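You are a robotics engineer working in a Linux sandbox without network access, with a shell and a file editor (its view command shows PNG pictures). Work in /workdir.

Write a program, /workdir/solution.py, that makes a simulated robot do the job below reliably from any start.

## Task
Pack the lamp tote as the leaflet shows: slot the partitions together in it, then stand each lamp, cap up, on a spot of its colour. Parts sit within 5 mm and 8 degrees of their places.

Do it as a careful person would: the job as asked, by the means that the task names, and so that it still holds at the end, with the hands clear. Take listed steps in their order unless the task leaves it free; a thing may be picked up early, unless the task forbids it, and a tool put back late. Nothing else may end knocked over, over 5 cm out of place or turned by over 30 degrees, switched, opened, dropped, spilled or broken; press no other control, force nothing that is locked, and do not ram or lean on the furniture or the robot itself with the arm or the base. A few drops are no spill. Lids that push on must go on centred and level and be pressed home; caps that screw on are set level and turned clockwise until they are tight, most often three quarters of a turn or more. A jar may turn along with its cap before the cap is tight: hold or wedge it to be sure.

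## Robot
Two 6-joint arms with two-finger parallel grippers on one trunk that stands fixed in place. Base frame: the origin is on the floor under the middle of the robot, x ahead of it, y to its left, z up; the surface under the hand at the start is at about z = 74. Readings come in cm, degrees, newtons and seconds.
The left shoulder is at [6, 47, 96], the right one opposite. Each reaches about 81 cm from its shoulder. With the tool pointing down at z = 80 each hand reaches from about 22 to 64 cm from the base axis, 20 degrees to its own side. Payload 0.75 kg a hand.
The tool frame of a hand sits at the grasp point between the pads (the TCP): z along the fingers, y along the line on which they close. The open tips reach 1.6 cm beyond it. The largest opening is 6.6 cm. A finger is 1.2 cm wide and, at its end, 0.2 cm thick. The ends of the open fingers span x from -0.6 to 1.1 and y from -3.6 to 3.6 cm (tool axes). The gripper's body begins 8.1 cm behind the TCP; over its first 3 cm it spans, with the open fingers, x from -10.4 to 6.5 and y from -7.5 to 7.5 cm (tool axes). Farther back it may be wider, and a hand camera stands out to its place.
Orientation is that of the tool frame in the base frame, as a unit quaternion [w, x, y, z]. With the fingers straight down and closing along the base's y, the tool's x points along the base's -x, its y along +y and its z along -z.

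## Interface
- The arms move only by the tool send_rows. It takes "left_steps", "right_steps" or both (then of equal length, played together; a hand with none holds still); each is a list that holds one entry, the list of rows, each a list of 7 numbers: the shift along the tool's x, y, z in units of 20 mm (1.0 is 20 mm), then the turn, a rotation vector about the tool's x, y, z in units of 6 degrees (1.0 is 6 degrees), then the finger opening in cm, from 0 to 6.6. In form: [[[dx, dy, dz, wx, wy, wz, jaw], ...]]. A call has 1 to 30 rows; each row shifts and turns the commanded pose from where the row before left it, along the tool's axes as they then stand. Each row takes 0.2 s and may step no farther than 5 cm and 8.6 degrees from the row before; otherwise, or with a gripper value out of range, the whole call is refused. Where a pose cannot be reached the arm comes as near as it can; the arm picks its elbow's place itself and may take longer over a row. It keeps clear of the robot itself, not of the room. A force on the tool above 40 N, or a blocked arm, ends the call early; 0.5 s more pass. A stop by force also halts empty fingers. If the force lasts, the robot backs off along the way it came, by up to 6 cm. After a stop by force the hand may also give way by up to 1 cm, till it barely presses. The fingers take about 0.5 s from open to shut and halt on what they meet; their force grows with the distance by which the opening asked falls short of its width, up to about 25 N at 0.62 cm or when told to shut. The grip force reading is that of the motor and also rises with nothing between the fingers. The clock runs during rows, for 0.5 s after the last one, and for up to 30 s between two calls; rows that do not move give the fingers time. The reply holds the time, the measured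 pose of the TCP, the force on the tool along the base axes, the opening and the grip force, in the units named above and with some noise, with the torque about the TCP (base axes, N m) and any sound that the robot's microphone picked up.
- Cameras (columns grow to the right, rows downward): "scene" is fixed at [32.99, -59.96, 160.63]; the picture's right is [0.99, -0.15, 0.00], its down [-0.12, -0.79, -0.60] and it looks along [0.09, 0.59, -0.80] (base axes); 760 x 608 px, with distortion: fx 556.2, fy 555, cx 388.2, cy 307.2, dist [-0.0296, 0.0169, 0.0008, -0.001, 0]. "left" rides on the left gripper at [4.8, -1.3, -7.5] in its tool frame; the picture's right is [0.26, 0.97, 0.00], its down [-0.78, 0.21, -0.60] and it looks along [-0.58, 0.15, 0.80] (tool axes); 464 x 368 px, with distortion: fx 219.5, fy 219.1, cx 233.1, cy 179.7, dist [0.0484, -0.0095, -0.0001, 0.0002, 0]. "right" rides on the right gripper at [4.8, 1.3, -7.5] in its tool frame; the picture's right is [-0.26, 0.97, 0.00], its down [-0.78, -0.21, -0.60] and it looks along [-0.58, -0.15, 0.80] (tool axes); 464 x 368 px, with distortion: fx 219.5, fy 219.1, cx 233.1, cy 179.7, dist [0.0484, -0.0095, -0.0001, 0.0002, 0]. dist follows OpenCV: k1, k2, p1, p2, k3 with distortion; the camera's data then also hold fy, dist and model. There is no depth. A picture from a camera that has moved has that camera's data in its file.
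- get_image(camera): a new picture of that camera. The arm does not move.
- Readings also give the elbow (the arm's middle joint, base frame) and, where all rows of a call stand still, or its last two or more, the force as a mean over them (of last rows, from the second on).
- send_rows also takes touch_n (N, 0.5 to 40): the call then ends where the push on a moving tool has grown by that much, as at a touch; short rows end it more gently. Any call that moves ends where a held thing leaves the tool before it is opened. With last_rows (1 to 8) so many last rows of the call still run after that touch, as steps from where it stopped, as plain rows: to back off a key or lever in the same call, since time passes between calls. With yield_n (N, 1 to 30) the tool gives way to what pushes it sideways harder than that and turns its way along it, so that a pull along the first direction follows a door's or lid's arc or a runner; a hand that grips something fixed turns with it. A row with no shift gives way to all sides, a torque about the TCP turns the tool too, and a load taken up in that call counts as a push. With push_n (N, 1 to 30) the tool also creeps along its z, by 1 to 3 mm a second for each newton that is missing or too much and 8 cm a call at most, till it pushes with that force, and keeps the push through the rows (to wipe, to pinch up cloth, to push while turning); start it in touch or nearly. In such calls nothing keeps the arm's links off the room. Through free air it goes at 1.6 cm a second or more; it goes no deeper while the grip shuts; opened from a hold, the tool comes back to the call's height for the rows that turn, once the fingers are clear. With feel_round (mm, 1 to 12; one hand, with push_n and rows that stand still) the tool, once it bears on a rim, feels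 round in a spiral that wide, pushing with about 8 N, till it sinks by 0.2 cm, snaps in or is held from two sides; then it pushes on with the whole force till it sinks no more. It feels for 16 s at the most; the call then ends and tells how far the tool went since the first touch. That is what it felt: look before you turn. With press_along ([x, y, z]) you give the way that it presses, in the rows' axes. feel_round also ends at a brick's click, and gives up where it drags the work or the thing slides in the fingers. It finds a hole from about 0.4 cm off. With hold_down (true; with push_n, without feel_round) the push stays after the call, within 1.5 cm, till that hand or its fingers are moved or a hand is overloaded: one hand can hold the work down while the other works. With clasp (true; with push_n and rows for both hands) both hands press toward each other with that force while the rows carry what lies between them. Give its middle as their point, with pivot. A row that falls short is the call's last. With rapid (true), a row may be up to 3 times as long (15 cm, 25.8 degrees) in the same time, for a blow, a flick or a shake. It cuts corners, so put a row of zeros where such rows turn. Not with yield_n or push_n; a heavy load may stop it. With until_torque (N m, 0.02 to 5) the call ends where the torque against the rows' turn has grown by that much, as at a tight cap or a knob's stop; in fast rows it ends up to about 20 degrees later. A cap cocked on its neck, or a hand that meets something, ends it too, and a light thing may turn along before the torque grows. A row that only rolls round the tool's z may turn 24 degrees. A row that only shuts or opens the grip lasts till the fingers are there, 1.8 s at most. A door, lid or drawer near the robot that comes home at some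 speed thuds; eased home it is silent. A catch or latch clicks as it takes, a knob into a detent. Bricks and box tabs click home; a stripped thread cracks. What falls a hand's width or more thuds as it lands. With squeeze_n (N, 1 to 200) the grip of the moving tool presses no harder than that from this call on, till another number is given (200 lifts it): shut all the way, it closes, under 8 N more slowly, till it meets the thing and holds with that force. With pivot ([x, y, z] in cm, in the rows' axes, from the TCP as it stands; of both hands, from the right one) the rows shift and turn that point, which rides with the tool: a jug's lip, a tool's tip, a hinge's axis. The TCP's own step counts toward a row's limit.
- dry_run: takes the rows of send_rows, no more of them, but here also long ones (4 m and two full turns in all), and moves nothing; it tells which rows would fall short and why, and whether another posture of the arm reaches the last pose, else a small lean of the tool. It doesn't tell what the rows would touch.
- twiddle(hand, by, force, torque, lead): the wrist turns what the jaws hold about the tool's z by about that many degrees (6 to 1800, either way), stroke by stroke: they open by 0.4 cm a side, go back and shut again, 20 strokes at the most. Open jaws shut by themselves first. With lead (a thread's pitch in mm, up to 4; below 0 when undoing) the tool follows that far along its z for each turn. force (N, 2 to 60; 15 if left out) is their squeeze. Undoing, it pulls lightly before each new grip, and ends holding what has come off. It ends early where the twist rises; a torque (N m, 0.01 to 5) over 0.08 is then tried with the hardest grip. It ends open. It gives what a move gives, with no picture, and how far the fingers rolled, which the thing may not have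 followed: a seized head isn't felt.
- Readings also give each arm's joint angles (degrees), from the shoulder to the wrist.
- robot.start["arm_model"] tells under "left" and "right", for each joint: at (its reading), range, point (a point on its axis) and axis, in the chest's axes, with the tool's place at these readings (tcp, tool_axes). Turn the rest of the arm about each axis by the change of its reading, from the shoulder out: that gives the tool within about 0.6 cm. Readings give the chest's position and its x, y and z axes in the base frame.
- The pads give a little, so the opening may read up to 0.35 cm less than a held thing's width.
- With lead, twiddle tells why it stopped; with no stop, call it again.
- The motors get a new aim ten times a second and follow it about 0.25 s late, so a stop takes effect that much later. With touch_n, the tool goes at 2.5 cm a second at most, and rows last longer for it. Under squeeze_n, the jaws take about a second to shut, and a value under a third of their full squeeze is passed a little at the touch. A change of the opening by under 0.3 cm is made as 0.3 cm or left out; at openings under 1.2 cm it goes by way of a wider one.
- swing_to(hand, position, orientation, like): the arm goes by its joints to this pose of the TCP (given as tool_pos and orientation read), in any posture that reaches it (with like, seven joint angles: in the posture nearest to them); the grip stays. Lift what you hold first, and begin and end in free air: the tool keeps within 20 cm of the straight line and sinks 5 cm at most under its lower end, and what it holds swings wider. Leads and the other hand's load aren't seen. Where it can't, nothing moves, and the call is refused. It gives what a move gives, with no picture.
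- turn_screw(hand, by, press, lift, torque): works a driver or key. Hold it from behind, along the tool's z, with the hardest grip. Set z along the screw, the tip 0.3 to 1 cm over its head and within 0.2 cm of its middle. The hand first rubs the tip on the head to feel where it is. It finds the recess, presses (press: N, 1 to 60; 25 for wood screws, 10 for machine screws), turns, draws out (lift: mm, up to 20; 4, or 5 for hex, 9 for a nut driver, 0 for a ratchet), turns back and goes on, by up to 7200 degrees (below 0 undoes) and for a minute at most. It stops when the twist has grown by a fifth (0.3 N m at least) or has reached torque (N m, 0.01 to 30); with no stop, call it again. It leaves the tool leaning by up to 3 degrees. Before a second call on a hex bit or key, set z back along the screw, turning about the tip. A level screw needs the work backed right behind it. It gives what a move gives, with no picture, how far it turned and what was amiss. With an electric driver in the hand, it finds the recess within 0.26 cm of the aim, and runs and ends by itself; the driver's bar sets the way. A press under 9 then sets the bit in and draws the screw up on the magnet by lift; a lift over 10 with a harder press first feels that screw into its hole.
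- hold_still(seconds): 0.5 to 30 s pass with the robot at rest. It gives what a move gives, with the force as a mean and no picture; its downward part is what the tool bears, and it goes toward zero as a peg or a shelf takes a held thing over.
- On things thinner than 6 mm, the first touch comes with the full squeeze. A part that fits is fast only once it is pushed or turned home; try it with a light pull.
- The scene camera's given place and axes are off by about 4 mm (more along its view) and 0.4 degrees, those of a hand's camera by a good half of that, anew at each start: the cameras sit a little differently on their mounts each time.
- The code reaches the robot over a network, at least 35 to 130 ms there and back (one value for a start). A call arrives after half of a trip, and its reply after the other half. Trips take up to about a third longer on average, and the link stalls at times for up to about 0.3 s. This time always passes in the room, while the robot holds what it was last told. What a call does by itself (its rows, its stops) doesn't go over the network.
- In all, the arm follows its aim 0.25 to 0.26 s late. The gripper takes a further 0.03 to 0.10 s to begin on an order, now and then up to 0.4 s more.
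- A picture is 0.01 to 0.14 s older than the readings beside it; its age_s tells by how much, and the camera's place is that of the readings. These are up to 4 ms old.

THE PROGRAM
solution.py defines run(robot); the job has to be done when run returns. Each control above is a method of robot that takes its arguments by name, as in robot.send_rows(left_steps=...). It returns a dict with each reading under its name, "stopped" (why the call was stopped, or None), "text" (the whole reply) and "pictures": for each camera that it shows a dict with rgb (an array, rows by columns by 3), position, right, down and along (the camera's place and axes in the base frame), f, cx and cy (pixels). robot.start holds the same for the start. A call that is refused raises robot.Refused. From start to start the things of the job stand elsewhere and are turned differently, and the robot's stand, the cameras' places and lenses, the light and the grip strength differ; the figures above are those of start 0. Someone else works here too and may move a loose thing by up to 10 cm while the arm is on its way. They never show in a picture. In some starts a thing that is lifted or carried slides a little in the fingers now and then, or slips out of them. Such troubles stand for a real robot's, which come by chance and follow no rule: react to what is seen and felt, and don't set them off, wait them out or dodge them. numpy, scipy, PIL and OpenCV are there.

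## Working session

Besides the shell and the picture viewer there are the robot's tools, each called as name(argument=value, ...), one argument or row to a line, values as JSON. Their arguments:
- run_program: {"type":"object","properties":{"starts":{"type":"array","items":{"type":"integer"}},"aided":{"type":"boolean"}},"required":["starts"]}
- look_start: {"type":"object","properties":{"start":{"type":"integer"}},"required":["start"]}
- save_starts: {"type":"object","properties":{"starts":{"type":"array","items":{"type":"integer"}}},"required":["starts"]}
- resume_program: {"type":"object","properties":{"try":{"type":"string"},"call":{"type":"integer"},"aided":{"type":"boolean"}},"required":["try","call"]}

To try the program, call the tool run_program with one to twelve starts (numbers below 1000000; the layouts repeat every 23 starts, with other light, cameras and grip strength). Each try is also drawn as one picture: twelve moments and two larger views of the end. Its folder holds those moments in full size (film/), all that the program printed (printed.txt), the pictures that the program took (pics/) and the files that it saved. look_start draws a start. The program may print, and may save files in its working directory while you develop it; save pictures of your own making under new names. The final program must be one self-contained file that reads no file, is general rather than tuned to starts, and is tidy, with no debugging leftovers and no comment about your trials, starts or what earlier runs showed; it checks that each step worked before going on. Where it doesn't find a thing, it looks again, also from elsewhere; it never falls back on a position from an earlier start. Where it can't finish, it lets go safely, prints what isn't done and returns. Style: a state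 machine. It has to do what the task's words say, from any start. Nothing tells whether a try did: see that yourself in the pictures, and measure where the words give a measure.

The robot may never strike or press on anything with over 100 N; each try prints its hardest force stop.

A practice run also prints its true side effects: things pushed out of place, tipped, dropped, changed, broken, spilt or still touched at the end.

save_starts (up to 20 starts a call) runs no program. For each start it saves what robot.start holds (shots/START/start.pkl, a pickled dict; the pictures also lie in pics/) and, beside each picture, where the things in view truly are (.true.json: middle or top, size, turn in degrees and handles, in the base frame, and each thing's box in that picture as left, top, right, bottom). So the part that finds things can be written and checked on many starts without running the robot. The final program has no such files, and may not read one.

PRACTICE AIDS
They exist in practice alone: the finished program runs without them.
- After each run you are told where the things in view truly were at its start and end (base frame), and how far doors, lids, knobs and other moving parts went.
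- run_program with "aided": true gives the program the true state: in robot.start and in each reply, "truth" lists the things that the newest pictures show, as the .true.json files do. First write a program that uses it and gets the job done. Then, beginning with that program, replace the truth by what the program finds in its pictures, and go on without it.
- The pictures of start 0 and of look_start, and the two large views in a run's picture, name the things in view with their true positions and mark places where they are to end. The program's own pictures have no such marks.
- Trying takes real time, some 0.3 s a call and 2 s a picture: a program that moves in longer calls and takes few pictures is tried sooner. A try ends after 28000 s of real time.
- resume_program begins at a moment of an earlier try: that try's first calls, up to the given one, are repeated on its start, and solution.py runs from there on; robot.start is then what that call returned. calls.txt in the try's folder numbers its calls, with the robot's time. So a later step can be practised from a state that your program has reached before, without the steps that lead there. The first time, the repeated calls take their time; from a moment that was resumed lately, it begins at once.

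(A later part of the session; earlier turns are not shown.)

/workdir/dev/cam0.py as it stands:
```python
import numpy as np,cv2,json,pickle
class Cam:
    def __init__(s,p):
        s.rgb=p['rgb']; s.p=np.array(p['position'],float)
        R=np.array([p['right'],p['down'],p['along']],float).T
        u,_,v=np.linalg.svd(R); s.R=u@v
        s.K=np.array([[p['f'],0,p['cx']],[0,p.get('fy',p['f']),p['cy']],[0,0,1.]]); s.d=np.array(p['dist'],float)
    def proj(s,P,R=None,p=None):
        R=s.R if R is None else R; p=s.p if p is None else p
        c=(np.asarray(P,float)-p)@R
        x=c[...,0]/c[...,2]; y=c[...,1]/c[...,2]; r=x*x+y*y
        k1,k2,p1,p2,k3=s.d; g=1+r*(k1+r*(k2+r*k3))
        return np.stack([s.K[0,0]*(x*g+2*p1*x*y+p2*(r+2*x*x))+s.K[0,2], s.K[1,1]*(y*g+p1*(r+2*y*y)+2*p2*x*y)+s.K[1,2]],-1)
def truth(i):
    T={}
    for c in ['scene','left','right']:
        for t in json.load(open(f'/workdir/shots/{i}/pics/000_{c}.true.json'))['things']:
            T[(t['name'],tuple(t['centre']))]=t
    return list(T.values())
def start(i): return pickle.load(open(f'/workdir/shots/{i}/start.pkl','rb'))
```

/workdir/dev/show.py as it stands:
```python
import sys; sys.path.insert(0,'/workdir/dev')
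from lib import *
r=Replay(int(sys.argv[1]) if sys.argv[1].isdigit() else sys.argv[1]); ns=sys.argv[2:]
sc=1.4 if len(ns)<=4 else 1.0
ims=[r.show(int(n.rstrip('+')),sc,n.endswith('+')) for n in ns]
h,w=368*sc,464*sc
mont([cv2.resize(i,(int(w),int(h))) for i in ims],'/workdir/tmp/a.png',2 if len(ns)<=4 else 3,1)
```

```bash
cd /workdir && cat src/j_plan.py; sed -n 199,305p src/d_shapes.py
```

```text
# ---------------------------------------------------------------- choosing grips

# A load enters the tote plumb from this far above its place; elsewhere less will do.
TOTE_DEPTH, TABLE_DEPTH = 5.7, 3.0
DETOUR_COST = 3.0


def around_z(T):
    return [pose(turn_z(a * DEG)) @ T for a in range(0, 360, 45)]


class Access:
    """How an arm gets at a thing in some place: its tool goes to place @ turn @ grip."""

    def __init__(self, arm, turn, grip, depth, cost):
        self.arm, self.turn, self.grip, self.depth, self.cost = arm, turn, grip, depth, cost


class Site:
    """A place of a thing as one arm sees it; works out and remembers the access for each grip.

    slack (0 to 1) sets the margins: wide in a plan, narrower as it is carried out.
    """

    def __init__(self, planner, arm, thing, place, base, slack, turns=None):
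        self.planner, self.arm, self.shape, self.place, self.slack = planner, arm, thing.shape, place, slack
        self.in_tote = base is planner.tote
        self.depth = TOTE_DEPTH if self.in_tote else TABLE_DEPTH
        self.turns = turns or thing.shape.TURNS
        self.space = planner.space(without=[thing])
        self.known = {}

    def access(self, grip):
        key = grip.tobytes()
            self.known[key] = self.work_out(grip)

    def options(self):
        """The cost and the access of each grip that the arm has on the thing here, cheapest first."""
        return sorted(((cost + access.cost, access) for grip, cost in self.shape.grips
                       for access in [self.access(grip)] if access), key=first)

    def work_out(self, grip):
        options, best = [], None
        for turn in self.turns:
            T = self.place @ turn @ grip
            q = self.planner.solve(self.arm, T, self.slack)
            if q is not None:
                askew = min((T[2, 1] / 0.13) ** 2, 4 * abs(T[2, 1]) / 0.26)
                steep = 5 * self.in_tote * ramp(-T[2, 2], 0.62, 0.5)
                options.append((self.planner.strain(self.arm, T, q) + askew + steep + self.planner.whim(), turn))
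        for strain, turn in sorted(options, key=first):
            if best is not None and strain >= best.cost:
                break
            cost = strain + self.crowding(self.place @ turn @ grip, grip)
            if cost < (np.inf if best is None else best.cost):
                best = Access(self.arm, turn, grip, self.depth, cost)
        return best

    def crowding(self, T, grip):
        """What the lack of room on the way down to the tool pose T costs; infinite without any."""
        hand, load = hand_balls(self.shape.jaw(self.place)), moved_balls(inv(grip), self.shape.balls())
        least = 0.25 * self.slack
        if self.space.gaps(moved_balls(T, hand)).min() < least:
            return np.inf
        path = self.planner.column(self.arm, T, np.vstack([hand, load]), self.depth, self.slack)
        if path is None:
            return np.inf
        balls = np.array([self.planner.balls(self.arm, q, hand) for q in path])
        gaps = self.space.gaps(balls.reshape(-1, 4)).reshape(len(path), -1).min(0)
        fingers, rest = gaps[:FINGER_BALLS].min(), gaps[FINGER_BALLS:].min()
        for q in path:
            above = self.planner.rig.tool(self.arm.side, q)
            if np.linalg.norm(above[:2, 3] - T[:2, 3]) > 0.1 and self.space.gaps(moved_balls(above, load)).min() < 0:
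                return np.inf
        if fingers < least or rest < 0.2 + 2 * least:
            return np.inf
        return 1.5 * ramp(fingers, 0.7, 0.2) + 3 * ramp(fingers, 0.4, 0.1) + 1.5 * ramp(rest, 2.0, 0.6)


class Planner(Looker):
    """Chooses who takes a thing how, so that it can be put in its place."""

    BACK_OFF = pose(None, -5.0 * UP)

    def __init__(self, robot):
        super().__init__(robot)
        self.clearings = []

    def strain(self, arm, T, q):
        """What a posture costs for coming near the arm's limits."""
        _, shoulder, _, roll, bend, turn = q / DEG
        return (0.6 * ramp(self.stretch(arm, T), 55, 60) ** 2 + 0.3 * (roll / 90) ** 2 + 0.3 * (turn / 120) ** 2
                + ramp(bend, 35, 14) + 0.4 * ramp(shoulder, 63, 69))

    def sites(self, thing, place, base, slack):
        return {arm: Site(self, arm, thing, place, base, slack) for arm in self.arms}

    def direct(self, sources, targets):
        """The cost and the access of the best grip with which one arm can both take and put."""
        best = np.inf, None
        for arm in self.arms:
            for grip, cost in sources[arm].shape.grips:
                if cost >= best[0]:
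                    break
                put = targets[arm].access(grip)
                take = put and sources[arm].access(grip)
                if take and cost + take.cost + put.cost < best[0]:
                    best = cost + take.cost + put.cost, take
        return best

    def indirect(self, thing, sources, targets, lay=True):
        """The like for a grip after which the thing is set down or changes hands on its way."""
        if thing.shape.round:
            options = sorted((option for arm in self.arms for option in sources[arm].options()), key=first)
            for lying, (cost, take) in itertools.product((False, True)[:1 + lay], options[:8]):
                onward = self.relay(take.arm, thing, take.grip, targets, lying)
                if onward:
                    return DETOUR_COST + cost + onward[0], take
            return np.inf, None
        plans = []
        for arm in self.arms:
            holds = [(cost, take.grip) for cost, take in sources[arm].options()]
            found = holds and self.meeting(arm, thing, holds, self.puts(targets[self.other(arm)]), 1.3)
            if found:
                plans.append((DETOUR_COST + found[0], sources[arm].access(found[1])))
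        return min(plans, key=first, default=(np.inf, None))

    def towing(self, thing):
        """Access to a partition that is too far off to be lifted, and the twist that draws its holder nearer."""
        holder, options = thing.base, []
        home, inside = holder.T, self.contents(holder)
        room = self.space(0, without=[holder] + inside)
        body = np.vstack([holder.shape.balls()] + [moved_balls(t.T, t.shape.balls()) for t in inside])
        for arm in self.arms:
            site = Site(self, arm, thing, self.where(thing), holder, 0.5, thing.shape.LEANS)
            takes = site.options()[:12]
            for far, turn in itertools.product((2, 3, 4), (0, -8, 8, -16, 16)) if takes else []:
                way = np.r_[turn * DEG * UP, far * unit((arm.chain.shoulder - home[:3, 3]) * [1, 1, 0])]
                if min(room.gaps(moved_balls(twisted(home, way * t), body)).min() for t in (0.5, 1)) > 0.7:
                    holder.T = twisted(home, way)
                    after = Site(self, arm, thing, self.where(thing), holder, 1.0)
                    holder.T = home
                    options += [(cost + end.cost + 0.1 * far + 0.02 * abs(turn), take, way)
                                for cost, take in takes for end in [after.access(take.grip)] if end]
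        return min(options, key=first, default=(0, None, None))[1:]

    def find_clearings(self, shun=()):
        """List places on the bare mat, far from those to shun, with the room around; the handiest first."""
        known = self.mat & (self.space(0).gaps(np.c_[TABLE, np.tile([TABLE_Z + 1, 0], (len(TABLE), 1))]) > 0.5)
        shape = len(np.unique(TABLE[:, 0])), -1
        room = 0.8 * cv2.distanceTransform(np.pad(known.reshape(shape), 1).astype(np.uint8), cv2.DIST_L2, 5)[1:-1, 1:-1]
        room = room.ravel()
        far = np.max([np.linalg.norm(TABLE - arm.chain.shoulder[:2], axis=1) for arm in self.arms], axis=0)
        cost = np.where(room > 3.6, ramp(far, 54, 80) * 3 + 1.5 * ramp(room, 6.5, 3.6), np.inf)
        for xy in shun:
            cost[np.linalg.norm(TABLE - xy, axis=1) < 15] = np.inf
        self.clearings = []
        while np.isfinite(cost.min()) and len(self.clearings) < 40:
            k = cost.argmin()
            self.clearings.append((TABLE[k], room[k]))
            cost[np.linalg.norm(TABLE - TABLE[k], axis=1) < 3] = np.inf

    def rests(self, arm, thing, grip, postures):
        """The clearings at which the arm can set a thing down in one of these postures: the sites and the access."""
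        space = self.space(0, without=[thing])
        for (xy, _), posture in itertools.product(self.clearings, postures):
            place = flat_pose(*xy, 0) @ posture
            if space.gaps(moved_balls(place, thing.shape.balls())).min() > 0.9:
                sites = self.sites(thing, place, None, 1.0)
                put = sites[arm].access(grip)
                if put:
                    yield sites, put

    def relay(self, arm, thing, grip, targets, lying=False):
        """Cost, place and access for setting a lamp down where it can be taken on toward its spot."""
        postures = around_z(thing.shape.fallen(thing.shape.LYING)) if lying else [np.eye(4)]
        for sites, put in itertools.islice(self.rests(arm, thing, grip, postures), 30):
            cost = (self.indirect(thing, sites, targets, False) if lying else self.direct(sites, targets))[0]
            if np.isfinite(cost):
                return cost + put.cost, sites[arm].place, put
        return None

    def aside(self, arm, thing, grip):
        """The like for a thing that is just to be set down."""
        for sites, put in self.rests(arm, thing, grip, around_z(np.eye(4))[:1 if thing.shape.round else 8]):
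            return put.cost, sites[arm].place, put
        return None

    def obstacle(self, spots):
        """The nearest lamp that stands close by one of these spots and can be set aside, with the access to it."""
        self.find_clearings(spots)
        lamps = [(cdist([thing.T[:2, 3]], spots).min(), thing) for thing in self.contents(None) if thing.shape.round]
        for far, thing in sorted(lamps, key=first):
            for site in self.sites(thing, thing.T, None, 0.5).values() if 1 < far < 14 else []:
                for _, take in site.options()[:4]:
                    if self.aside(take.arm, thing, take.grip):
                        return thing, take
        return None, None

    def hands_apart(self, shape, one, other):
        """The least gap between two hands that come to these grips of a thing, or leave them."""
        hand = hand_balls(shape.JAW)
        a, b = (np.vstack([moved_balls(grip @ pose(None, -back * UP), hand) for back in (0, 2.5)])
                for grip in (one, other))
        return (cdist(a[:, :3], b[:, :3]) - a[:, 3:] - b[:, 3]).min()

    def puts(self, target):
        """Costs and grips with which a partition can be put in a site, whichever way round."""
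        return [(cost, turn @ put.grip) for cost, put in target.options() for turn in target.shape.TURNS]

    def meeting(self, giver, thing, holds, others, apart):
        """The best way to hand a partition over, given each hand's choice of (cost, grip).

        Returns the cost, the two grips and the pose in the air, or None.
        """
        if not others:
            return None
        costs, bodies = zip(*[(np.array([cost for cost, _ in grips]), [apply(grip, -12 * UP) for _, grip in grips])
                              for grips in (holds, others)])
        pairs = np.argwhere(cdist(*bodies) > 14.5)
        pairs = pairs[np.argsort(costs[0][pairs[:, 0]] + costs[1][pairs[:, 1]])]
        roomy = ((i, j) for i, j in pairs if self.hands_apart(thing.shape, holds[i][1], others[j][1]) > apart)
        for i, j in itertools.islice(roomy, 60):
            found = self.air_pose(thing, {giver: holds[i][1], self.other(giver): others[j][1]})
            if found:
                return costs[0][i] + costs[1][j] + found[0], holds[i][1], others[j][1], found[1]
        return None

    def pass_on(self, giver, thing, targets):
        """The meeting that takes a held partition on: to the hand that puts it in, or there and back for a new grip."""
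        taker, hold = self.other(giver), [(0, inv(giver.hold))]
        found = self.meeting(giver, thing, hold, self.puts(targets[taker]), 0.9)
        if found:
            return found
        free = [(cost, turn @ grip) for grip, cost in thing.shape.grips for turn in thing.shape.TURNS
                if self.hands_apart(thing.shape, hold[0][1], turn @ grip) > 1.3]
        back = free and self.meeting(taker, thing, free, self.puts(targets[giver]), 1.3)
        return self.meeting(giver, thing, hold, [(0, back[1])], 0.9) if back else None

    def air_pose(self, thing, grips):
        """Cost and pose of a thing that both arms hold with ease, if possible over bare mat."""
        places = [(xy, ramp(room, 8, 3.6)) for xy, room in self.clearings[:5]] + [((34, 0), 2.0)]
        options = []
        for (xy, risk), yaw, pitch in itertools.product(places, (60, 90, 120, 240, 270, 300), (-30, -15, 0, 15, 30)):
            T = pose(turn_z(yaw * DEG) @ turn_y(pitch * DEG), [*xy, 0])
            parts = np.vstack([thing.shape.balls()] + [moved_balls(grip, hand_balls(thing.shape.JAW))
                                                       for grip in grips.values()])
            T[2, 3] = TRAVEL_Z + 1.6 - (apply(T, parts[:, :3])[:, 2] - parts[:, 3]).min()
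            near, back = ({arm: self.solve(arm, T @ grip @ way) for arm, grip in grips.items()}
                          for way in (np.eye(4), self.BACK_OFF))
            if all(near[arm] is not None and back[arm] is not None for arm in grips):
                strain = sum(self.strain(arm, T @ grips[arm], near[arm]) for arm in grips)
                options.append((risk + strain, T, near, back))
        space, hand = self.space(TRAVEL_Z), hand_balls(thing.shape.JAW)
        for cost, T, *postures in sorted(options, key=first):
            a, b = (np.vstack([self.balls(arm, q[arm], hand) for q in postures]) for arm in grips)
            if space.gaps(np.vstack([a, b])).min() > 1.5 and Space(0, balls=a).gaps(b).min() > 0.8:
                return cost, T
        return None


class Lamp(Shape):
    """Origin in the middle of its face, z toward the cap."""

    round, hides_itself = True, False
    GLASS = np.array([[0, 2.0], [0.15, 2.21], [0.5, 2.44], [1.0, 2.49], [1.6, 2.44], [2.5, 2.19], [3.7, 1.8],
                      [5.0, 1.34]])
    CAP, NECK, SHOULDER, HEIGHT, SEAL = 1.32, 5.04, 7.25, 7.7, 1.11
    JAW, SQUEEZE, HELD = 4.2, 24, (1.9, 3.0)
    # As it is lowered and let go it strays away from the shoulder by about this much.
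    DRIFT = 0.1
    TURNS = [pose(turn_z(a * DEG)) for a in range(0, 360, 15)]
    # On its side it rests on the glass and on the cap, with its axis this many degrees from upright.
    LYING = 101

    def __init__(self, colour):
        self.colour, self.name = colour, COLOURS[colour] + ' lamp'
        self.z = np.r_[np.linspace(0, 1.6, 160, endpoint=False), np.linspace(1.6, 5.0, 160)]
        profile = PchipInterpolator(*self.GLASS.T)
        self.r, self.slope = profile(self.z), profile(self.z, 1)

    def boxes(self, T):
        return [box(T, (-r, -r, a), (r, r, b)) for a, b, r in
                ((0, 2.3, 2.5), (2.3, 3.6, 2.2), (3.6, self.NECK, 1.8), (self.NECK, self.HEIGHT, self.CAP))]

    def balls(self):
        ring = [np.r_[1.45 * heading(a)[:2], 1.05, 1.05] for a in np.arange(10) * np.pi / 5]
        return np.array(ring + [[0, 0, 3.2, 2.0], [0, 0, 6.3, 1.4]])

    def grips(self):
        """Ways to take it by the cap, with what each costs, cheapest first; the steep ones suit a fallen lamp."""
        ways = [(tilt, 0) for tilt in range(0, 61, 10)] + [(tilt, 0.4) for tilt in range(60, 136, 15)]
        return sorted(((grip_at((0, 0, 6.25), tilt, flipped) @ pose(None, -back * UP),
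                        (min(tilt, 60) / 35) ** 2 + (tilt > 40) + max(tilt - 60, 0) / 15 + back + 0.5 * flipped)
                       for (tilt, back), flipped in itertools.product(ways, (0, 1))), key=lambda grip: grip[1])

    def jaw(self, T):
        return self.JAW if T[2, 2] > 0.5 else self.JAW - 0.7

    def lowest(self, T):
        return T[2, 3] + (self.z * T[2, 2] - self.r * np.hypot(T[0, 2], T[1, 2])).min()

    def fallen(self, tilt):
        """Its pose when it leans toward x by so many degrees, with the glass on the ground at the origin."""
        R = turn_y(tilt * DEG)
        return pose(R, [-1.6 * R[0, 2], 0, -self.lowest(pose(R))])

    def entry(self, *_):
        return [(pose(None, h * UP), check) for h, check in ((5.5, False), (3.2, False), (-0.05, True))]

    def marks(self):
        return [(COLOURS[self.colour], np.array([[1.7, 0, 1], [-1.7, 0, 1], [0, 1.7, 1], [0, -1.7, 1], [0, 0, 2.5]])),
                ('plain', np.array([[0, 0, 6.0], [0, 0, 7.2]])), ('mat', grid((-2.8, 2.8), (-2.8, 2.8), [0]))]

    def glass(self, eye):
        """Points of the glass that face an eye and are not behind the cap."""
        k, angle = grid(np.arange(60, 300, 34), np.arange(12) * np.pi / 6).T
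        k, radial = k.astype(int), np.array([heading(a) for a in angle])
        P = radial * self.r[k, None] + np.outer(self.z[k], UP)
        facing = (unit(radial - np.outer(self.slope[k], UP)) * unit(eye - P)).sum(1) > 0.2
        return P[facing & ~hidden(eye, P, self.boxes(np.eye(4))[-1:])]

    def side_marks(self):
        return [(COLOURS[self.colour], np.array([[0, 1.6, 1], [0, -1.6, 1], [0, 0, 0.7], [0, 0, 2.4], [0, 0, 3.8]])),
                ('plain', np.array([[0, 0, 5.8], [0, 0, 6.4], [0, 0, 7.0]])), ('mat', grid([0], (-2.6, 2.6), [6.2]))]

    def outline(self, eye):
        edges = Outline()
        far = max(np.hypot(eye[0], eye[1]), 1e-3)
        toward = np.array([eye[0], eye[1], 0]) / far if far > 1e-3 else heading(0)
        aside = np.cross(UP, toward)

        def around(cosine, side):
            return np.outer(cosine, toward) + np.outer(side * np.sqrt(1 - cosine ** 2), aside)

        paint = PAINT[self.colour]
        grazing = (self.r + self.slope * (eye[2] - self.z)) / far
        rising = 1 if eye[2] < 0 else -1
        fine = np.interp(np.linspace(-1, 1, 60), grazing[::rising], self.z[::rising])
        z = np.unique(np.r_[fine, self.z[abs(grazing) < 1]])
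        cosine = np.clip(np.interp(z, self.z, grazing), -1, 1)
        for side in (-1, 1):
            radial = around(cosine, side)
            P = radial * np.interp(z, self.z, self.r)[:, None] + np.outer(z, UP)
            way = np.r_[0, np.cumsum(np.linalg.norm(np.diff(P, axis=0), axis=1))]
            k = np.unique(np.searchsorted(way, np.arange(0.15, way[-1], 0.3)))
            normal = unit(radial[k] - np.outer(np.interp(z[k], self.z, self.slope), UP))
            behind = np.linalg.norm(np.cross(unit(eye - P[k]), UP * 6.2 - P[k]), axis=1) < self.CAP + 0.25
            free = ~behind | (z[k] > 4) & (eye[2] - 6 < far)
            if free.any():
                edges.points(P[k][free], unit(np.cross(normal, eye - P[k]))[free], -normal[free], paint, 0.4)
            if far > max(3.0, 0.5 * abs(eye[2] - 6)):
                flank = around(np.array([self.CAP / far]), side)[0]
                foot = self.CAP * flank
                edges.line(foot + 5.6 * UP, foot + self.SHOULDER * UP, -flank, NOT_MAT, 0.7, 0.3)
        ring = np.array([heading(a) for a in np.arange(20) * np.pi / 10])
        if eye[2] > self.SHOULDER + 0.25 * far:
            seen = ring[ring @ toward * far > -1.2 * (eye[2] - self.SHOULDER)]
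            edges.points(self.SEAL * seen + self.SHOULDER * UP, np.cross(UP, seen), seen, BRIGHT, 0.6)
        rim = ring[(ring @ toward * far > grazing[0] * far) == (eye[2] > 0)]
        if len(rim):
            edges.points(self.r[0] * rim, np.cross(UP, rim), UP - 0.5 * rim, paint, 0.6)
        front = ring[ring @ toward * far > max(0.5 * far, 3)]
        if len(front) and COLOURS[self.colour] != 'white':
            edges.points(self.CAP * front + self.NECK * UP, np.cross(UP, front), front - UP, paint, 0.6)
        return edges
```

```bash
cd /workdir && python dev/show.py 032_start3016 136 137 138+ 139+ 149 158; cat src/f_space.py; grep -n "def grip_at" -A12 src/*.py; cat dev/plantest.py
```

```text
# ---------------------------------------------------------------- room to move

OPEN = 6.6
FINGER_BALLS = 28


@functools.lru_cache(64)
def hand_balls(jaw):
    """Balls (x, y, z, radius) that cover the gripper, fingers first, in the tool's frame."""
    balls = []
    for z in (1.3, 0.7, 0.0, -0.9, -2.0, -3.3, -4.8):
        r = max(0.25, 0.1 + 0.15 * (1.6 - z))
        for x, side in itertools.product((0.55 + 0.17 * (1.6 - z) - r / 2, -0.55 - 0.33 * (1.6 - z) + r / 2), (-1, 1)):
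            balls.append([x, side * (jaw / 2 + r - 0.04 * (1.6 - z) * (z > 0)), z, r])
    balls += [[x, side * (jaw / 2 + 1.1), -6.4, 1.7] for x in (-1.5, 1.5) for side in (-1, 1)]
    balls += [[x, y, -9.6, 2.0] for x in (-1.1, 1.1) for y in (-6.2, -3.1, 0, 3.1, 6.2)]
    balls += [[5.0, y, -8.6, 1.4] for y in (-1.3, 1.3)]
    balls += [[-9.2, y, -12.4, 3.1] for y in (-1, 1)]
    balls += [[-5.0, 0, -13, 2.5], [0, 0, -13.5, 4.4], [0, 0, -17, 4.4], [0, 0, -21, 4.4]]
    return np.array(balls)


def moved_balls(T, balls):
    return np.c_[apply(T, balls[:, :3]), balls[:, 3]]


def arm_balls(chain, T, q, hand):
    """The hand's balls at the tool pose T, followed by those of the two long links."""
    _, elbow, wrist, _ = chain.frames(q)
    t = np.linspace(0, 1, 7)[:-1, None]
    links = np.vstack([elbow + (wrist - elbow) * t, chain.shoulder + (elbow - chain.shoulder) * t])
    return np.vstack([moved_balls(T, hand), np.c_[links, np.full(len(links), 5.0)]])


def own_gap(chain, q):
    """The room between the hand and its own arm's foot and upper link, which only a folded arm can lack."""
    if q[2] < 125 * DEG:
        return np.inf
    T, elbow, _, _ = chain.frames(q)
    foot = [box(pose(None, chain.shoulder), (-r, -r, -14), (r, r, top)) for r, top in ((12, -6), (9.5, -3))]
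    link = np.linspace(np.r_[chain.shoulder, 6.5], np.r_[elbow, 6.5], 12)
    return Space(0, posts=foot, balls=link).gaps(moved_balls(T, hand_balls(OPEN))).min()


class Space:
    """Obstacles: the table up to a level, boxes, upright-in-their-frame posts, and balls."""

    def __init__(self, level, boxes=(), posts=(), balls=()):
        solids = list(boxes) + list(posts)
        self.level, self.balls = level, np.reshape(balls, (-1, 4))
        self.round = np.arange(len(solids)) >= len(boxes)
        self.axes = np.reshape([T[:3, :3] for T, _, _ in solids], (-1, 3, 3))
        self.middle = np.reshape([apply(T, (low + high) / 2) for T, low, high in solids], (-1, 3))
        self.half = np.reshape([(high - low) / 2 for _, low, high in solids], (-1, 3))

    def gaps(self, balls, limit=5.0):
        """Each ball's distance from the nearest obstacle, up to the limit."""
        P, r = balls[:, :3], balls[:, 3]
        gap = np.minimum(P[:, 2] - self.level - r, limit)
        extent = np.einsum('mij,mj->mi', abs(self.axes), self.half) + limit
        close = (abs(P[:, None] - self.middle) < extent + r[:, None, None]).all(-1)
        i, m = np.nonzero(close)
        local = abs(np.einsum('nj,njk->nk', P[i] - self.middle[m], self.axes[m]))
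        post = self.round[m]
        local[post, 0], local[post, 1] = np.hypot(local[post, 0], local[post, 1]), 0
        beyond = local - self.half[m]
        distance = np.linalg.norm(np.maximum(beyond, 0), axis=1) + np.minimum(beyond.max(1), 0)
        np.minimum.at(gap, i, distance - r[i])
        if len(self.balls):
            gap = np.minimum(gap, (cdist(P, self.balls[:, :3]) - self.balls[:, 3]).min(1) - r)
        return gap


src/d_shapes.py:8:def grip_at(point, tilt, flipped):
src/d_shapes.py-9-    """The tool's pose with the pads at a point and the fingers leaning toward x."""
src/d_shapes.py-10-    R = tool_axes(0, tilt * DEG, flipped)
src/d_shapes.py-11-    return pose(R, np.array(point) - PAD * R[:, 2])
src/d_shapes.py-12-
src/d_shapes.py-13-
src/d_shapes.py-14-class Shape:
src/d_shapes.py-15-    """What all bodies offer: boxes that cover them, marks of colour, and an outline as seen from an eye."""
src/d_shapes.py-16-
src/d_shapes.py-17-    round, hides_itself = False, True
src/d_shapes.py-18-
src/d_shapes.py-19-    def jaw(self, _):
src/d_shapes.py-20-        """How wide the fingers open for it in some pose."""
import sys; sys.path.insert(0,'/workdir/dev')
from lib import *
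import cam0, traceback
LEAF=pickle.load(open('/workdir/tmp/leaf.pkl','rb')); LEAF[14]=flat_pose(76,-5,0)
class R:
    class Refused(Exception): pass
    def __init__(s,i): s.start=cam0.start(i)
def follow(a,path,learn=True): a.q=path[-1]; a.width=a.jaw; a.n=getattr(a,'n',0)+len(path); return True
def grip(a,jaw,sq=200): a.jaw=a.width=(jaw or (2.5 if a.J.thing.shape.round else .2))
Arm.follow=follow; Arm.grip=grip
class V: pass
def look(J,arm,w=0):
    v=V(); v.confirms=J.things; v.denies=[]; return v
Job.look=look; Job.snap=lambda J,a:None; Job.fit_load=lambda *a:True; Job.watch=lambda *a:[]; Job.recheck=lambda *a:[]; Job.fit_seated=lambda *a:None; Job.circle=lambda *a:[]
def acc(t):
    G=t.grip; p=apply(G,PAD*UP)
    return '%s%s%.0f%s'%(t.arm.side[0].upper(),'' if abs(p[0])<.01 else '(%.1f,%.1f)'%(p[0],p[2]),np.degrees(np.arccos(-G[2,2])),'f' if G[1,1]<0 else '')
def setup(i,move=None):
    J=Job(R(i)); tr=cam0.truth(i)
    for a in J.arms: a.J=J
    g=lambda n:[t for t in tr if n in t['name']]
    J.rig.put_tote(tp(g('tote')[0])); J.things.append(J.tote); J.things.append(Thing(LEAFLET,LEAF[i]))
    for h,n in zip(HOLDERS,('long','short')):
        ts=g(n); c=np.mean([t['centre'] for t in ts],0); H=Thing(h,flat_pose(c[0],c[1],ts[0]['yaw']*DEG)); J.things+=[H]+[Thing(h.plate,s,H) for s in h.seats]
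    for l in LAMPS:
        ts=g(COLOURS[l.colour]+' ref')
        if len(ts)<2: print('  only',len(ts),l.name); ts=ts+[dict(centre=[30+6*l.colour,56,0],yaw=0)]*(2-len(ts))
        J.things+=[Thing(l,tp(t)) for t in ts]
    J.mat=(TABLE[:,0]>min(23,min(t['centre'][0] for t in tr)-3))&(abs(TABLE[:,1])<55)
    return J
def play(J,i):
    st=J.choose; o=[]; t0=time.time(); worst=0; n=0
    try:
        while st is not None and st!=J.finish and n<200:
            t=time.time(); nx=st(); worst=max(worst,time.time()-t); n+=1
            if nx==J.fetch: o.append('| '+J.thing.shape.name[:2]+' '+acc(J.take)+('/%.0f'%np.degrees(np.arccos(J.take.turn[2,2])) if J.take.turn[2,2]<.999 else ''))
            if st==J.tow: o.append('TOW'+str(np.round(J.tow_by/([DEG]*3+[1]*3),1)[2:5]))
            if st==J.hand_over: o.append('~'+str(np.round(J.onward[3][:2,3])))
            if st==J.set_down and nx==J.choose: o.append('_'+str(np.round(J.onward[1][:2,3])))
            if st==J.insert and nx==J.choose: o.append('>'+acc(J.put)+':%.1f'%J.put.cost)
            st=nx
    except Trouble as e: o.append('TROUBLE %s %s'%(st.__name__,e))
    except Exception: traceback.print_exc()
    print(i,'%.0fs/%.0f'%(time.time()-t0,worst),' '.join(o),flush=True)
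if __name__=='__main__':
    for i in map(int,sys.argv[1:]): play(setup(i),i)
```

View /workdir/tmp/a.png

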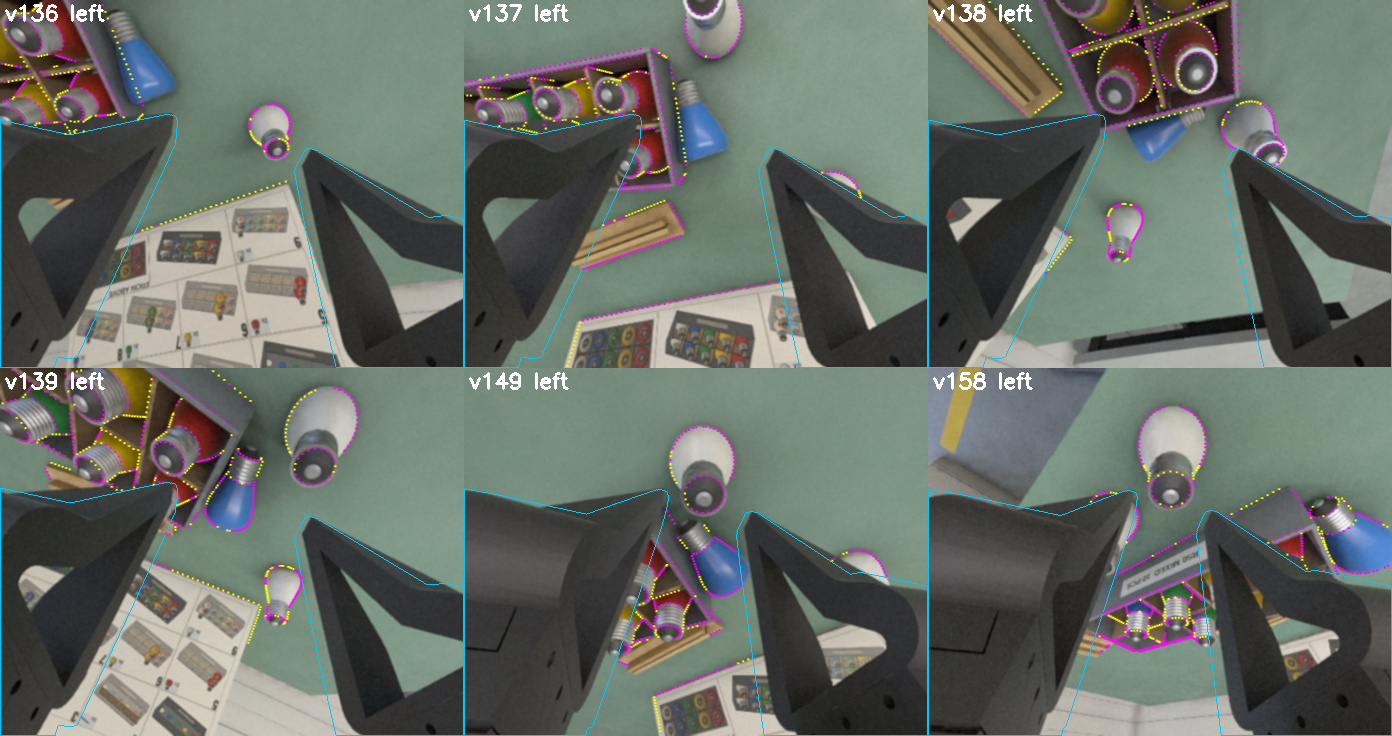

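```bash
cd /workdir && for f in runs/0[12][0-9]_*/log.txt runs/03*/log.txt; do awk -v f=$f '/^FETCH/{w=$5" "$6} /STOPPED.*held thing left/{print f, w, $0}' $f; done | cut -c1-140; echo; grep -l "held thing" runs/*/printed.txt | wc -l; ls -d runs/* | wc -l;  grep -H "held thing\|slipped\|not in the" runs/*/printed.txt | cut -c1-150 | head -30; cat dev/drop.py
```

```text
runs/012_start3/log.txt blue lamp    STOPPED send_rows stopped in row 7 (left hand): the held thing left the tool; the commanded pose is now
runs/013_start1/log.txt red lamp    STOPPED send_rows stopped in row 10 (left hand): the held thing left the tool; the commanded pose is now
runs/017_start21/log.txt red lamp    STOPPED send_rows stopped in row 6 (left hand): the held thing left the tool; the commanded pose is now
runs/017_start21/log.txt blue lamp    STOPPED send_rows stopped in row 7 (left hand): the held thing left the tool; the commanded pose is no
runs/017_start6/log.txt green lamp    STOPPED send_rows stopped in row 11 (left hand): the held thing left the tool; the commanded pose is n
runs/019_start13/log.txt green lamp    STOPPED send_rows stopped in row 7 (left hand): the held thing left the tool; the commanded pose is n
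runs/019_start15/log.txt red lamp    STOPPED send_rows stopped in row 7 (left hand): the held thing left the tool; the commanded pose is now
runs/020_start13/log.txt white lamp    STOPPED send_rows stopped in row 11 (left hand): the held thing left the tool; the commanded pose is 
runs/020_start15/log.txt red lamp    STOPPED send_rows stopped in row 13 (left hand): the held thing left the tool; the commanded pose is no
runs/028_start2019/log.txt blue lamp    STOPPED send_rows stopped in row 11 (left hand): the held thing left the tool; the commanded pose is
runs/032_start3016/log.txt blue lamp    STOPPED send_rows stopped in row 8 (left hand): the held thing left the tool; the commanded pose is 
runs/032_start3020/log.txt green lamp    STOPPED send_rows stopped in row 11 (right hand): the held thing left the tool; the commanded pose 

11
156
runs/012_start3/printed.txt:Trouble in fetch: the left arm was stopped: stopped in row 7 (left hand): the held thing left the tool; the commanded pose
runs/013_start1/printed.txt:Trouble in fetch: the left arm was stopped: stopped in row 10 (left hand): the held thing left the tool; the commanded pos
runs/017_start21/printed.txt:Trouble in fetch: the left arm was stopped: stopped in row 6 (left hand): the held thing left the tool; the commanded pos
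runs/017_start21/printed.txt:Trouble in fetch: the left arm was stopped: stopped in row 7 (left hand): the held thing left the tool; the commanded pos
runs/017_start6/printed.txt:Trouble in fetch: the left arm was stopped: stopped in row 11 (left hand): the held thing left the tool; the commanded pos
runs/019_start13/printed.txt:Trouble in fetch: the left arm was stopped: stopped in row 7 (left hand): the held thing left the tool; the commanded pos
runs/019_start15/printed.txt:Trouble in fetch: the left arm was stopped: stopped in row 7 (left hand): the held thing left the tool; the commanded pos
runs/020_start13/printed.txt:Trouble in set_down: the left arm was stopped: stopped in row 11 (left hand): the held thing left the tool; the commanded
runs/020_start15/printed.txt:Trouble in fetch: the left arm was stopped: stopped in row 13 (left hand): the held thing left the tool; the commanded po
runs/028_start2019/printed.txt:Trouble in fetch: the left arm was stopped: stopped in row 11 (left hand): the held thing left the tool; the commanded 
runs/032_start3016/printed.txt:Trouble in insert: the left arm was stopped: stopped in row 8 (left hand): the held thing left the tool; the commanded 
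runs/032_start3020/printed.txt:Trouble in fetch: the right arm was stopped: stopped in row 11 (right hand): the held thing left the tool; the commande
_ALLSTEPS = STEPS[3:]
_survey = Job.survey
def survey(J):
    k = np.random.default_rng(int(abs(J.rig.x[0]) * 1e3)).permutation(5)[:3]
    STEPS[:] = [_ALLSTEPS[i] for i in k]
    return _survey(J)
Job.survey = survey
_DROPPED = set()
_carry = Job.carry
def carry(J):
    arm, thing = J.carrier, J.thing
    n = len(J.contents(J.tote))
    if n not in _DROPPED and J.goal is not None:
        _DROPPED.add(n)
        rng = np.random.default_rng(int(abs(arm.q[0]) * 1e5))
        for _ in range(200):
            az = rng.uniform(0, 2 * np.pi)
            T = shifted(twisted(arm.T, np.r_[heading(az) * 42 * DEG, 0, 0, 0]), -rng.uniform(2, 6) * UP)
            q = J.solve(arm, T)
            if q is not None and abs(q - arm.q).max() < 70 * DEG and J.gap(arm, J.space(), J.line(arm, arm.q, q, 2), J.hand(arm)) > 1: break
        else: return _carry(J)
        back = arm.q
        arm.follow(J.line(arm, arm.q, q, 2)); arm.grip(5.0)
        J.hint0 = J.where(thing)
        arm.follow(J.line(arm, arm.q, back, 2))
        raise Trouble('TEST DROP ' + thing.shape.name)
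    return _carry(J)
Job.carry = carry
```

```bash
cd /workdir && grep -B8 -A5 ">>> Trouble" runs/032_start3014/log.txt | cut -c1-180 | head -75; echo ------; grep -B8 -A14 ">>> Trouble" runs/032_start3021/log.txt | cut -c1-180; echo -----;  grep -B12 -A3 "does not go in" runs/032_start3019/log.txt | cut -c1-180
```

```text
   v135 right tote True 69/93 [-0.01  0.    0.02 -0.03  0.01 -0.  ] jumps 0 est-true [-0.11  0.42  0.  ] dyaw 0.3 tilt 0.0/0
   v136 left tote True 126/133 [-0.06 -0.    0.17  0.06 -0.04  0.01] jumps 0 est-true [-0.08  0.4   0.  ] dyaw 0.4 tilt 0.0/0
   v[135, 136] load True 84/113 slid [ 0.31  0.27 -0.06  0.05 -0.   -0.08] w 2.48 est-true [-0.15  0.46  0.02] dyaw 0.0 tilt 0.4/0
   settle 0.17 -> 0.06 in 3
   lower True off [ 0.13  0.08 -0.09 -0.15  0.03 -0.22] F [6.5, -6.6, 3.8]
   lower True off [-0.15 -0.1  -0.08 -0.06 -0.04  0.09] F [-13.1, 11.0, 2.3]
   v137 right tote False 16/136
   v138 left tote None 10/16
>>> Trouble in insert: the tote is not seen in its place
RECOVER t=916 call=411 cpu=62
SEARCH t=925 call=415 cpu=62
   v139 right tote True 90/122 [-0.02 -0.01  0.1  -0.03 -0.   -0.01] jumps 0 est-true [-0.11  0.39  0.  ] dyaw 0.4 tilt 0.0/0
   v139 confirms ['blue l', 'narrow', 'blue l'] missing []
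CARRY t=928 call=417 cpu=63
--
   v140 right tote True 68/92 [-0.01 -0.   -0.05 -0.03  0.01 -0.  ] jumps 0 est-true [-0.12  0.4   0.  ] dyaw 0.4 tilt 0.0/0
   v141 left tote True 123/133 [-0.08 -0.02 -0.02  0.04 -0.06  0.02] jumps 0 est-true [-0.1   0.38  0.  ] dyaw 0.4 tilt 0.0/0
   v[140, 141] load True 76/113 slid [ 0.04 -0.5  -0.01 -0.    0.   -0.03] w 2.48 est-true [-0.17  0.38  0.04] dyaw 0.0 tilt 0.7/0
   settle 0.20 -> 0.16 in 7
   lower True off [-0.14  0.21  0.02 -0.16 -0.07 -0.17] F [5.1, -4.0, 3.7]
   lower True off [-0.08  0.01 -0.12 -0.15 -0.05  0.15] F [-5.5, 5.5, 6.1]
   v142 right tote False 19/134
   v143 left tote None 11/17
>>> Trouble in insert: the tote is not seen in its place
RECOVER t=967 call=434 cpu=65
SEARCH t=976 call=438 cpu=65
   v144 right tote True 92/121 [-0.02 -0.01 -0.11  0.04 -0.    0.  ] jumps 0 est-true [-0.07  0.38  0.  ] dyaw 0.3 tilt 0.0/0
   v144 confirms ['leafle', 'blue l', 'narrow'] missing []
CARRY t=982 call=440 cpu=66
--
   v145 right tote True 67/91 [-0.01 -0.   -0.01 -0.05 -0.03 -0.01] jumps 0 est-true [-0.08  0.38  0.  ] dyaw 0.3 tilt 0.0/0
   v146 left tote True 117/129 [-0.07 -0.01  0.09  0.02 -0.    0.01] jumps 0 est-true [-0.08  0.38  0.  ] dyaw 0.4 tilt 0.0/0
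   v[145, 146] load True 77/113 slid [ 0.02 -1.08 -0.   -0.04  0.    0.02] w 2.48 est-true [-0.05  0.35  0.05] dyaw 0.0 tilt 1.0/0
   settle 0.81 -> 0.10 in 5
   lower True off [ 0.12 -0.03  0.1  -0.18  0.02 -0.05] F [-8.2, 6.5, 0.8]
   lower True off [-0.08 -0.12  0.07 -0.05 -0.03  0.17] F [1.0, -1.4, 4.1]
   v147 right tote False 22/127
   v148 left tote None 12/19
>>> Trouble in insert: the tote is not seen in its place
RECOVER t=1017 call=455 cpu=67
SEARCH t=1025 call=459 cpu=67
   v149 right tote True 133/157 [-0.02 -0.02  0.14  0.01  0.02  0.  ] jumps 0 est-true [-0.07  0.4   0.  ] dyaw 0.5 tilt 0.0/0
   v149 confirms ['leafle', 'blue l', 'white ', 'narrow'] missing []
CARRY t=1031 call=461 cpu=68
------
   grip left (0, 24) width 2.48 force 19.6
   v[158] load True 58/59 slid [ 0.11 -1.22 -0.07  0.12 -0.01 -0.29] w 2.48 est-true [-0.28 -0.08  0.14] dyaw 0.0 tilt 1.2/0
CARRY t=1029 call=464 cpu=68
SET_DOWN t=1029 call=464 cpu=68
   v159 left tote True 105/110 [ 0.   -0.01 -0.01 -0.02  0.04 -0.  ] jumps 0 est-true [-0.14  0.15  0.  ] dyaw -0.2 tilt 0.0/0
   v159 confirms ['wide h'] missing []
   v[159] load True 53/57 slid [ 0.17 -0.25 -0.09  0.04  0.   -0.05] w 2.48 est-true [0.03 0.38 0.23] dyaw 0.0 tilt 0.4/1
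   lower False off [ 0.54 -0.65  0.33  0.3   0.11  0.35] F [-3.9, 9.9, 10.9]
>>> Trouble in set_down: the white lamp does not come down on the table
RECOVER t=1047 call=470 cpu=68
CARRY t=1055 call=474 cpu=68
SET_DOWN t=1055 call=474 cpu=69
   v160 left tote True 104/112 [ 0.01 -0.01 -0.03 -0.    0.03 -0.  ] jumps 0 est-true [-0.14  0.15  0.  ] dyaw -0.2 tilt 0.0/0
   v160 confirms ['wide h'] missing []
   v[160] load True 53/57 slid [ 0.02 -0.4  -0.01 -0.    0.    0.01] w 2.48 est-true [-0.03  0.39  0.21] dyaw 0.0 tilt 0.4/1
   lower True off [ 0.49 -0.58  0.76  0.19  0.28  0.32] F [0.0, 1.6, 9.2]
   grip left (3.8000000000000003,) width 3.78 force 0.0
   v161 left tote True 83/97 [ 0.   -0.01  0.04 -0.    0.01 -0.  ] jumps 0 est-true [-0.14  0.15  0.  ] dyaw -0.2 tilt 0.0/0
   v161 confirms ['white '] missing []
CHOOSE t=1072 call=482 cpu=69
FETCH t=1072 call=482 cpu=69 white lamp [26.02  1.55 74.  ] right x 0.0 z 6.2 tilt 0 flip 0 lean 0 cost 0.00 goal [11.4  -2.85]
   v162 right tote True 84/89 [-0.   -0.02  0.04 -0.03 -0.01 -0.  ] jumps 0 est-true [-0.15  0.15  0.  ] dyaw -0.2 tilt 0.0/0
   v162 confirms ['white '] missing []
-----
   settle 0.44 -> 0.19 in 2
   settle 0.28 -> 0.28 in 0
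   grip left (0, 24) width 2.44 force 23.3
   v[135] load True 59/64 slid [ 0.39 -0.26 -0.22  0.02  0.    0.08] w 2.44 est-true [-0.06  0.44 -0.07] dyaw 0.0 tilt 0.7/0
CARRY t=886 call=389 cpu=73
INSERT t=886 call=389 cpu=73 left x -0.2 z 6.1 tilt 29 flip 0 lean 0 cost 0.77
   v136 right tote True 209/239 [-0.03  0.01 -0.11 -0.04  0.09  0.01] jumps 0 est-true [0.17 0.29 0.  ] dyaw 0.1 tilt 0.0/0
   v137 left tote True 75/87 [ 0.01  0.   -0.07 -0.04 -0.03 -0.  ] jumps 0 est-true [0.16 0.28 0.  ] dyaw 0.1 tilt 0.0/0
   v[136, 137] load True 80/105 slid [ 0.08  0.48 -0.04  0.   -0.    0.01] w 2.44 est-true [-0.    0.28  0.04] dyaw 0.0 tilt 0.4/0
   settle 0.13 -> 0.05 in 2
   lower True off [-0.02  0.   -0.26 -0.12 -0.08  0.05] F [-1.7, 0.1, 4.0]
   lower False off [-0.26 -1.04  0.34  0.33 -0.02  0.67] F [-6.2, 4.0, 10.1]
>>> Trouble in insert: the green lamp does not go in
RECOVER t=911 call=399 cpu=73
CARRY t=918 call=403 cpu=73
INSERT t=918 call=403 cpu=73 left x -0.2 z 6.1 tilt 30 flip 0 lean 0 cost 0.83
```

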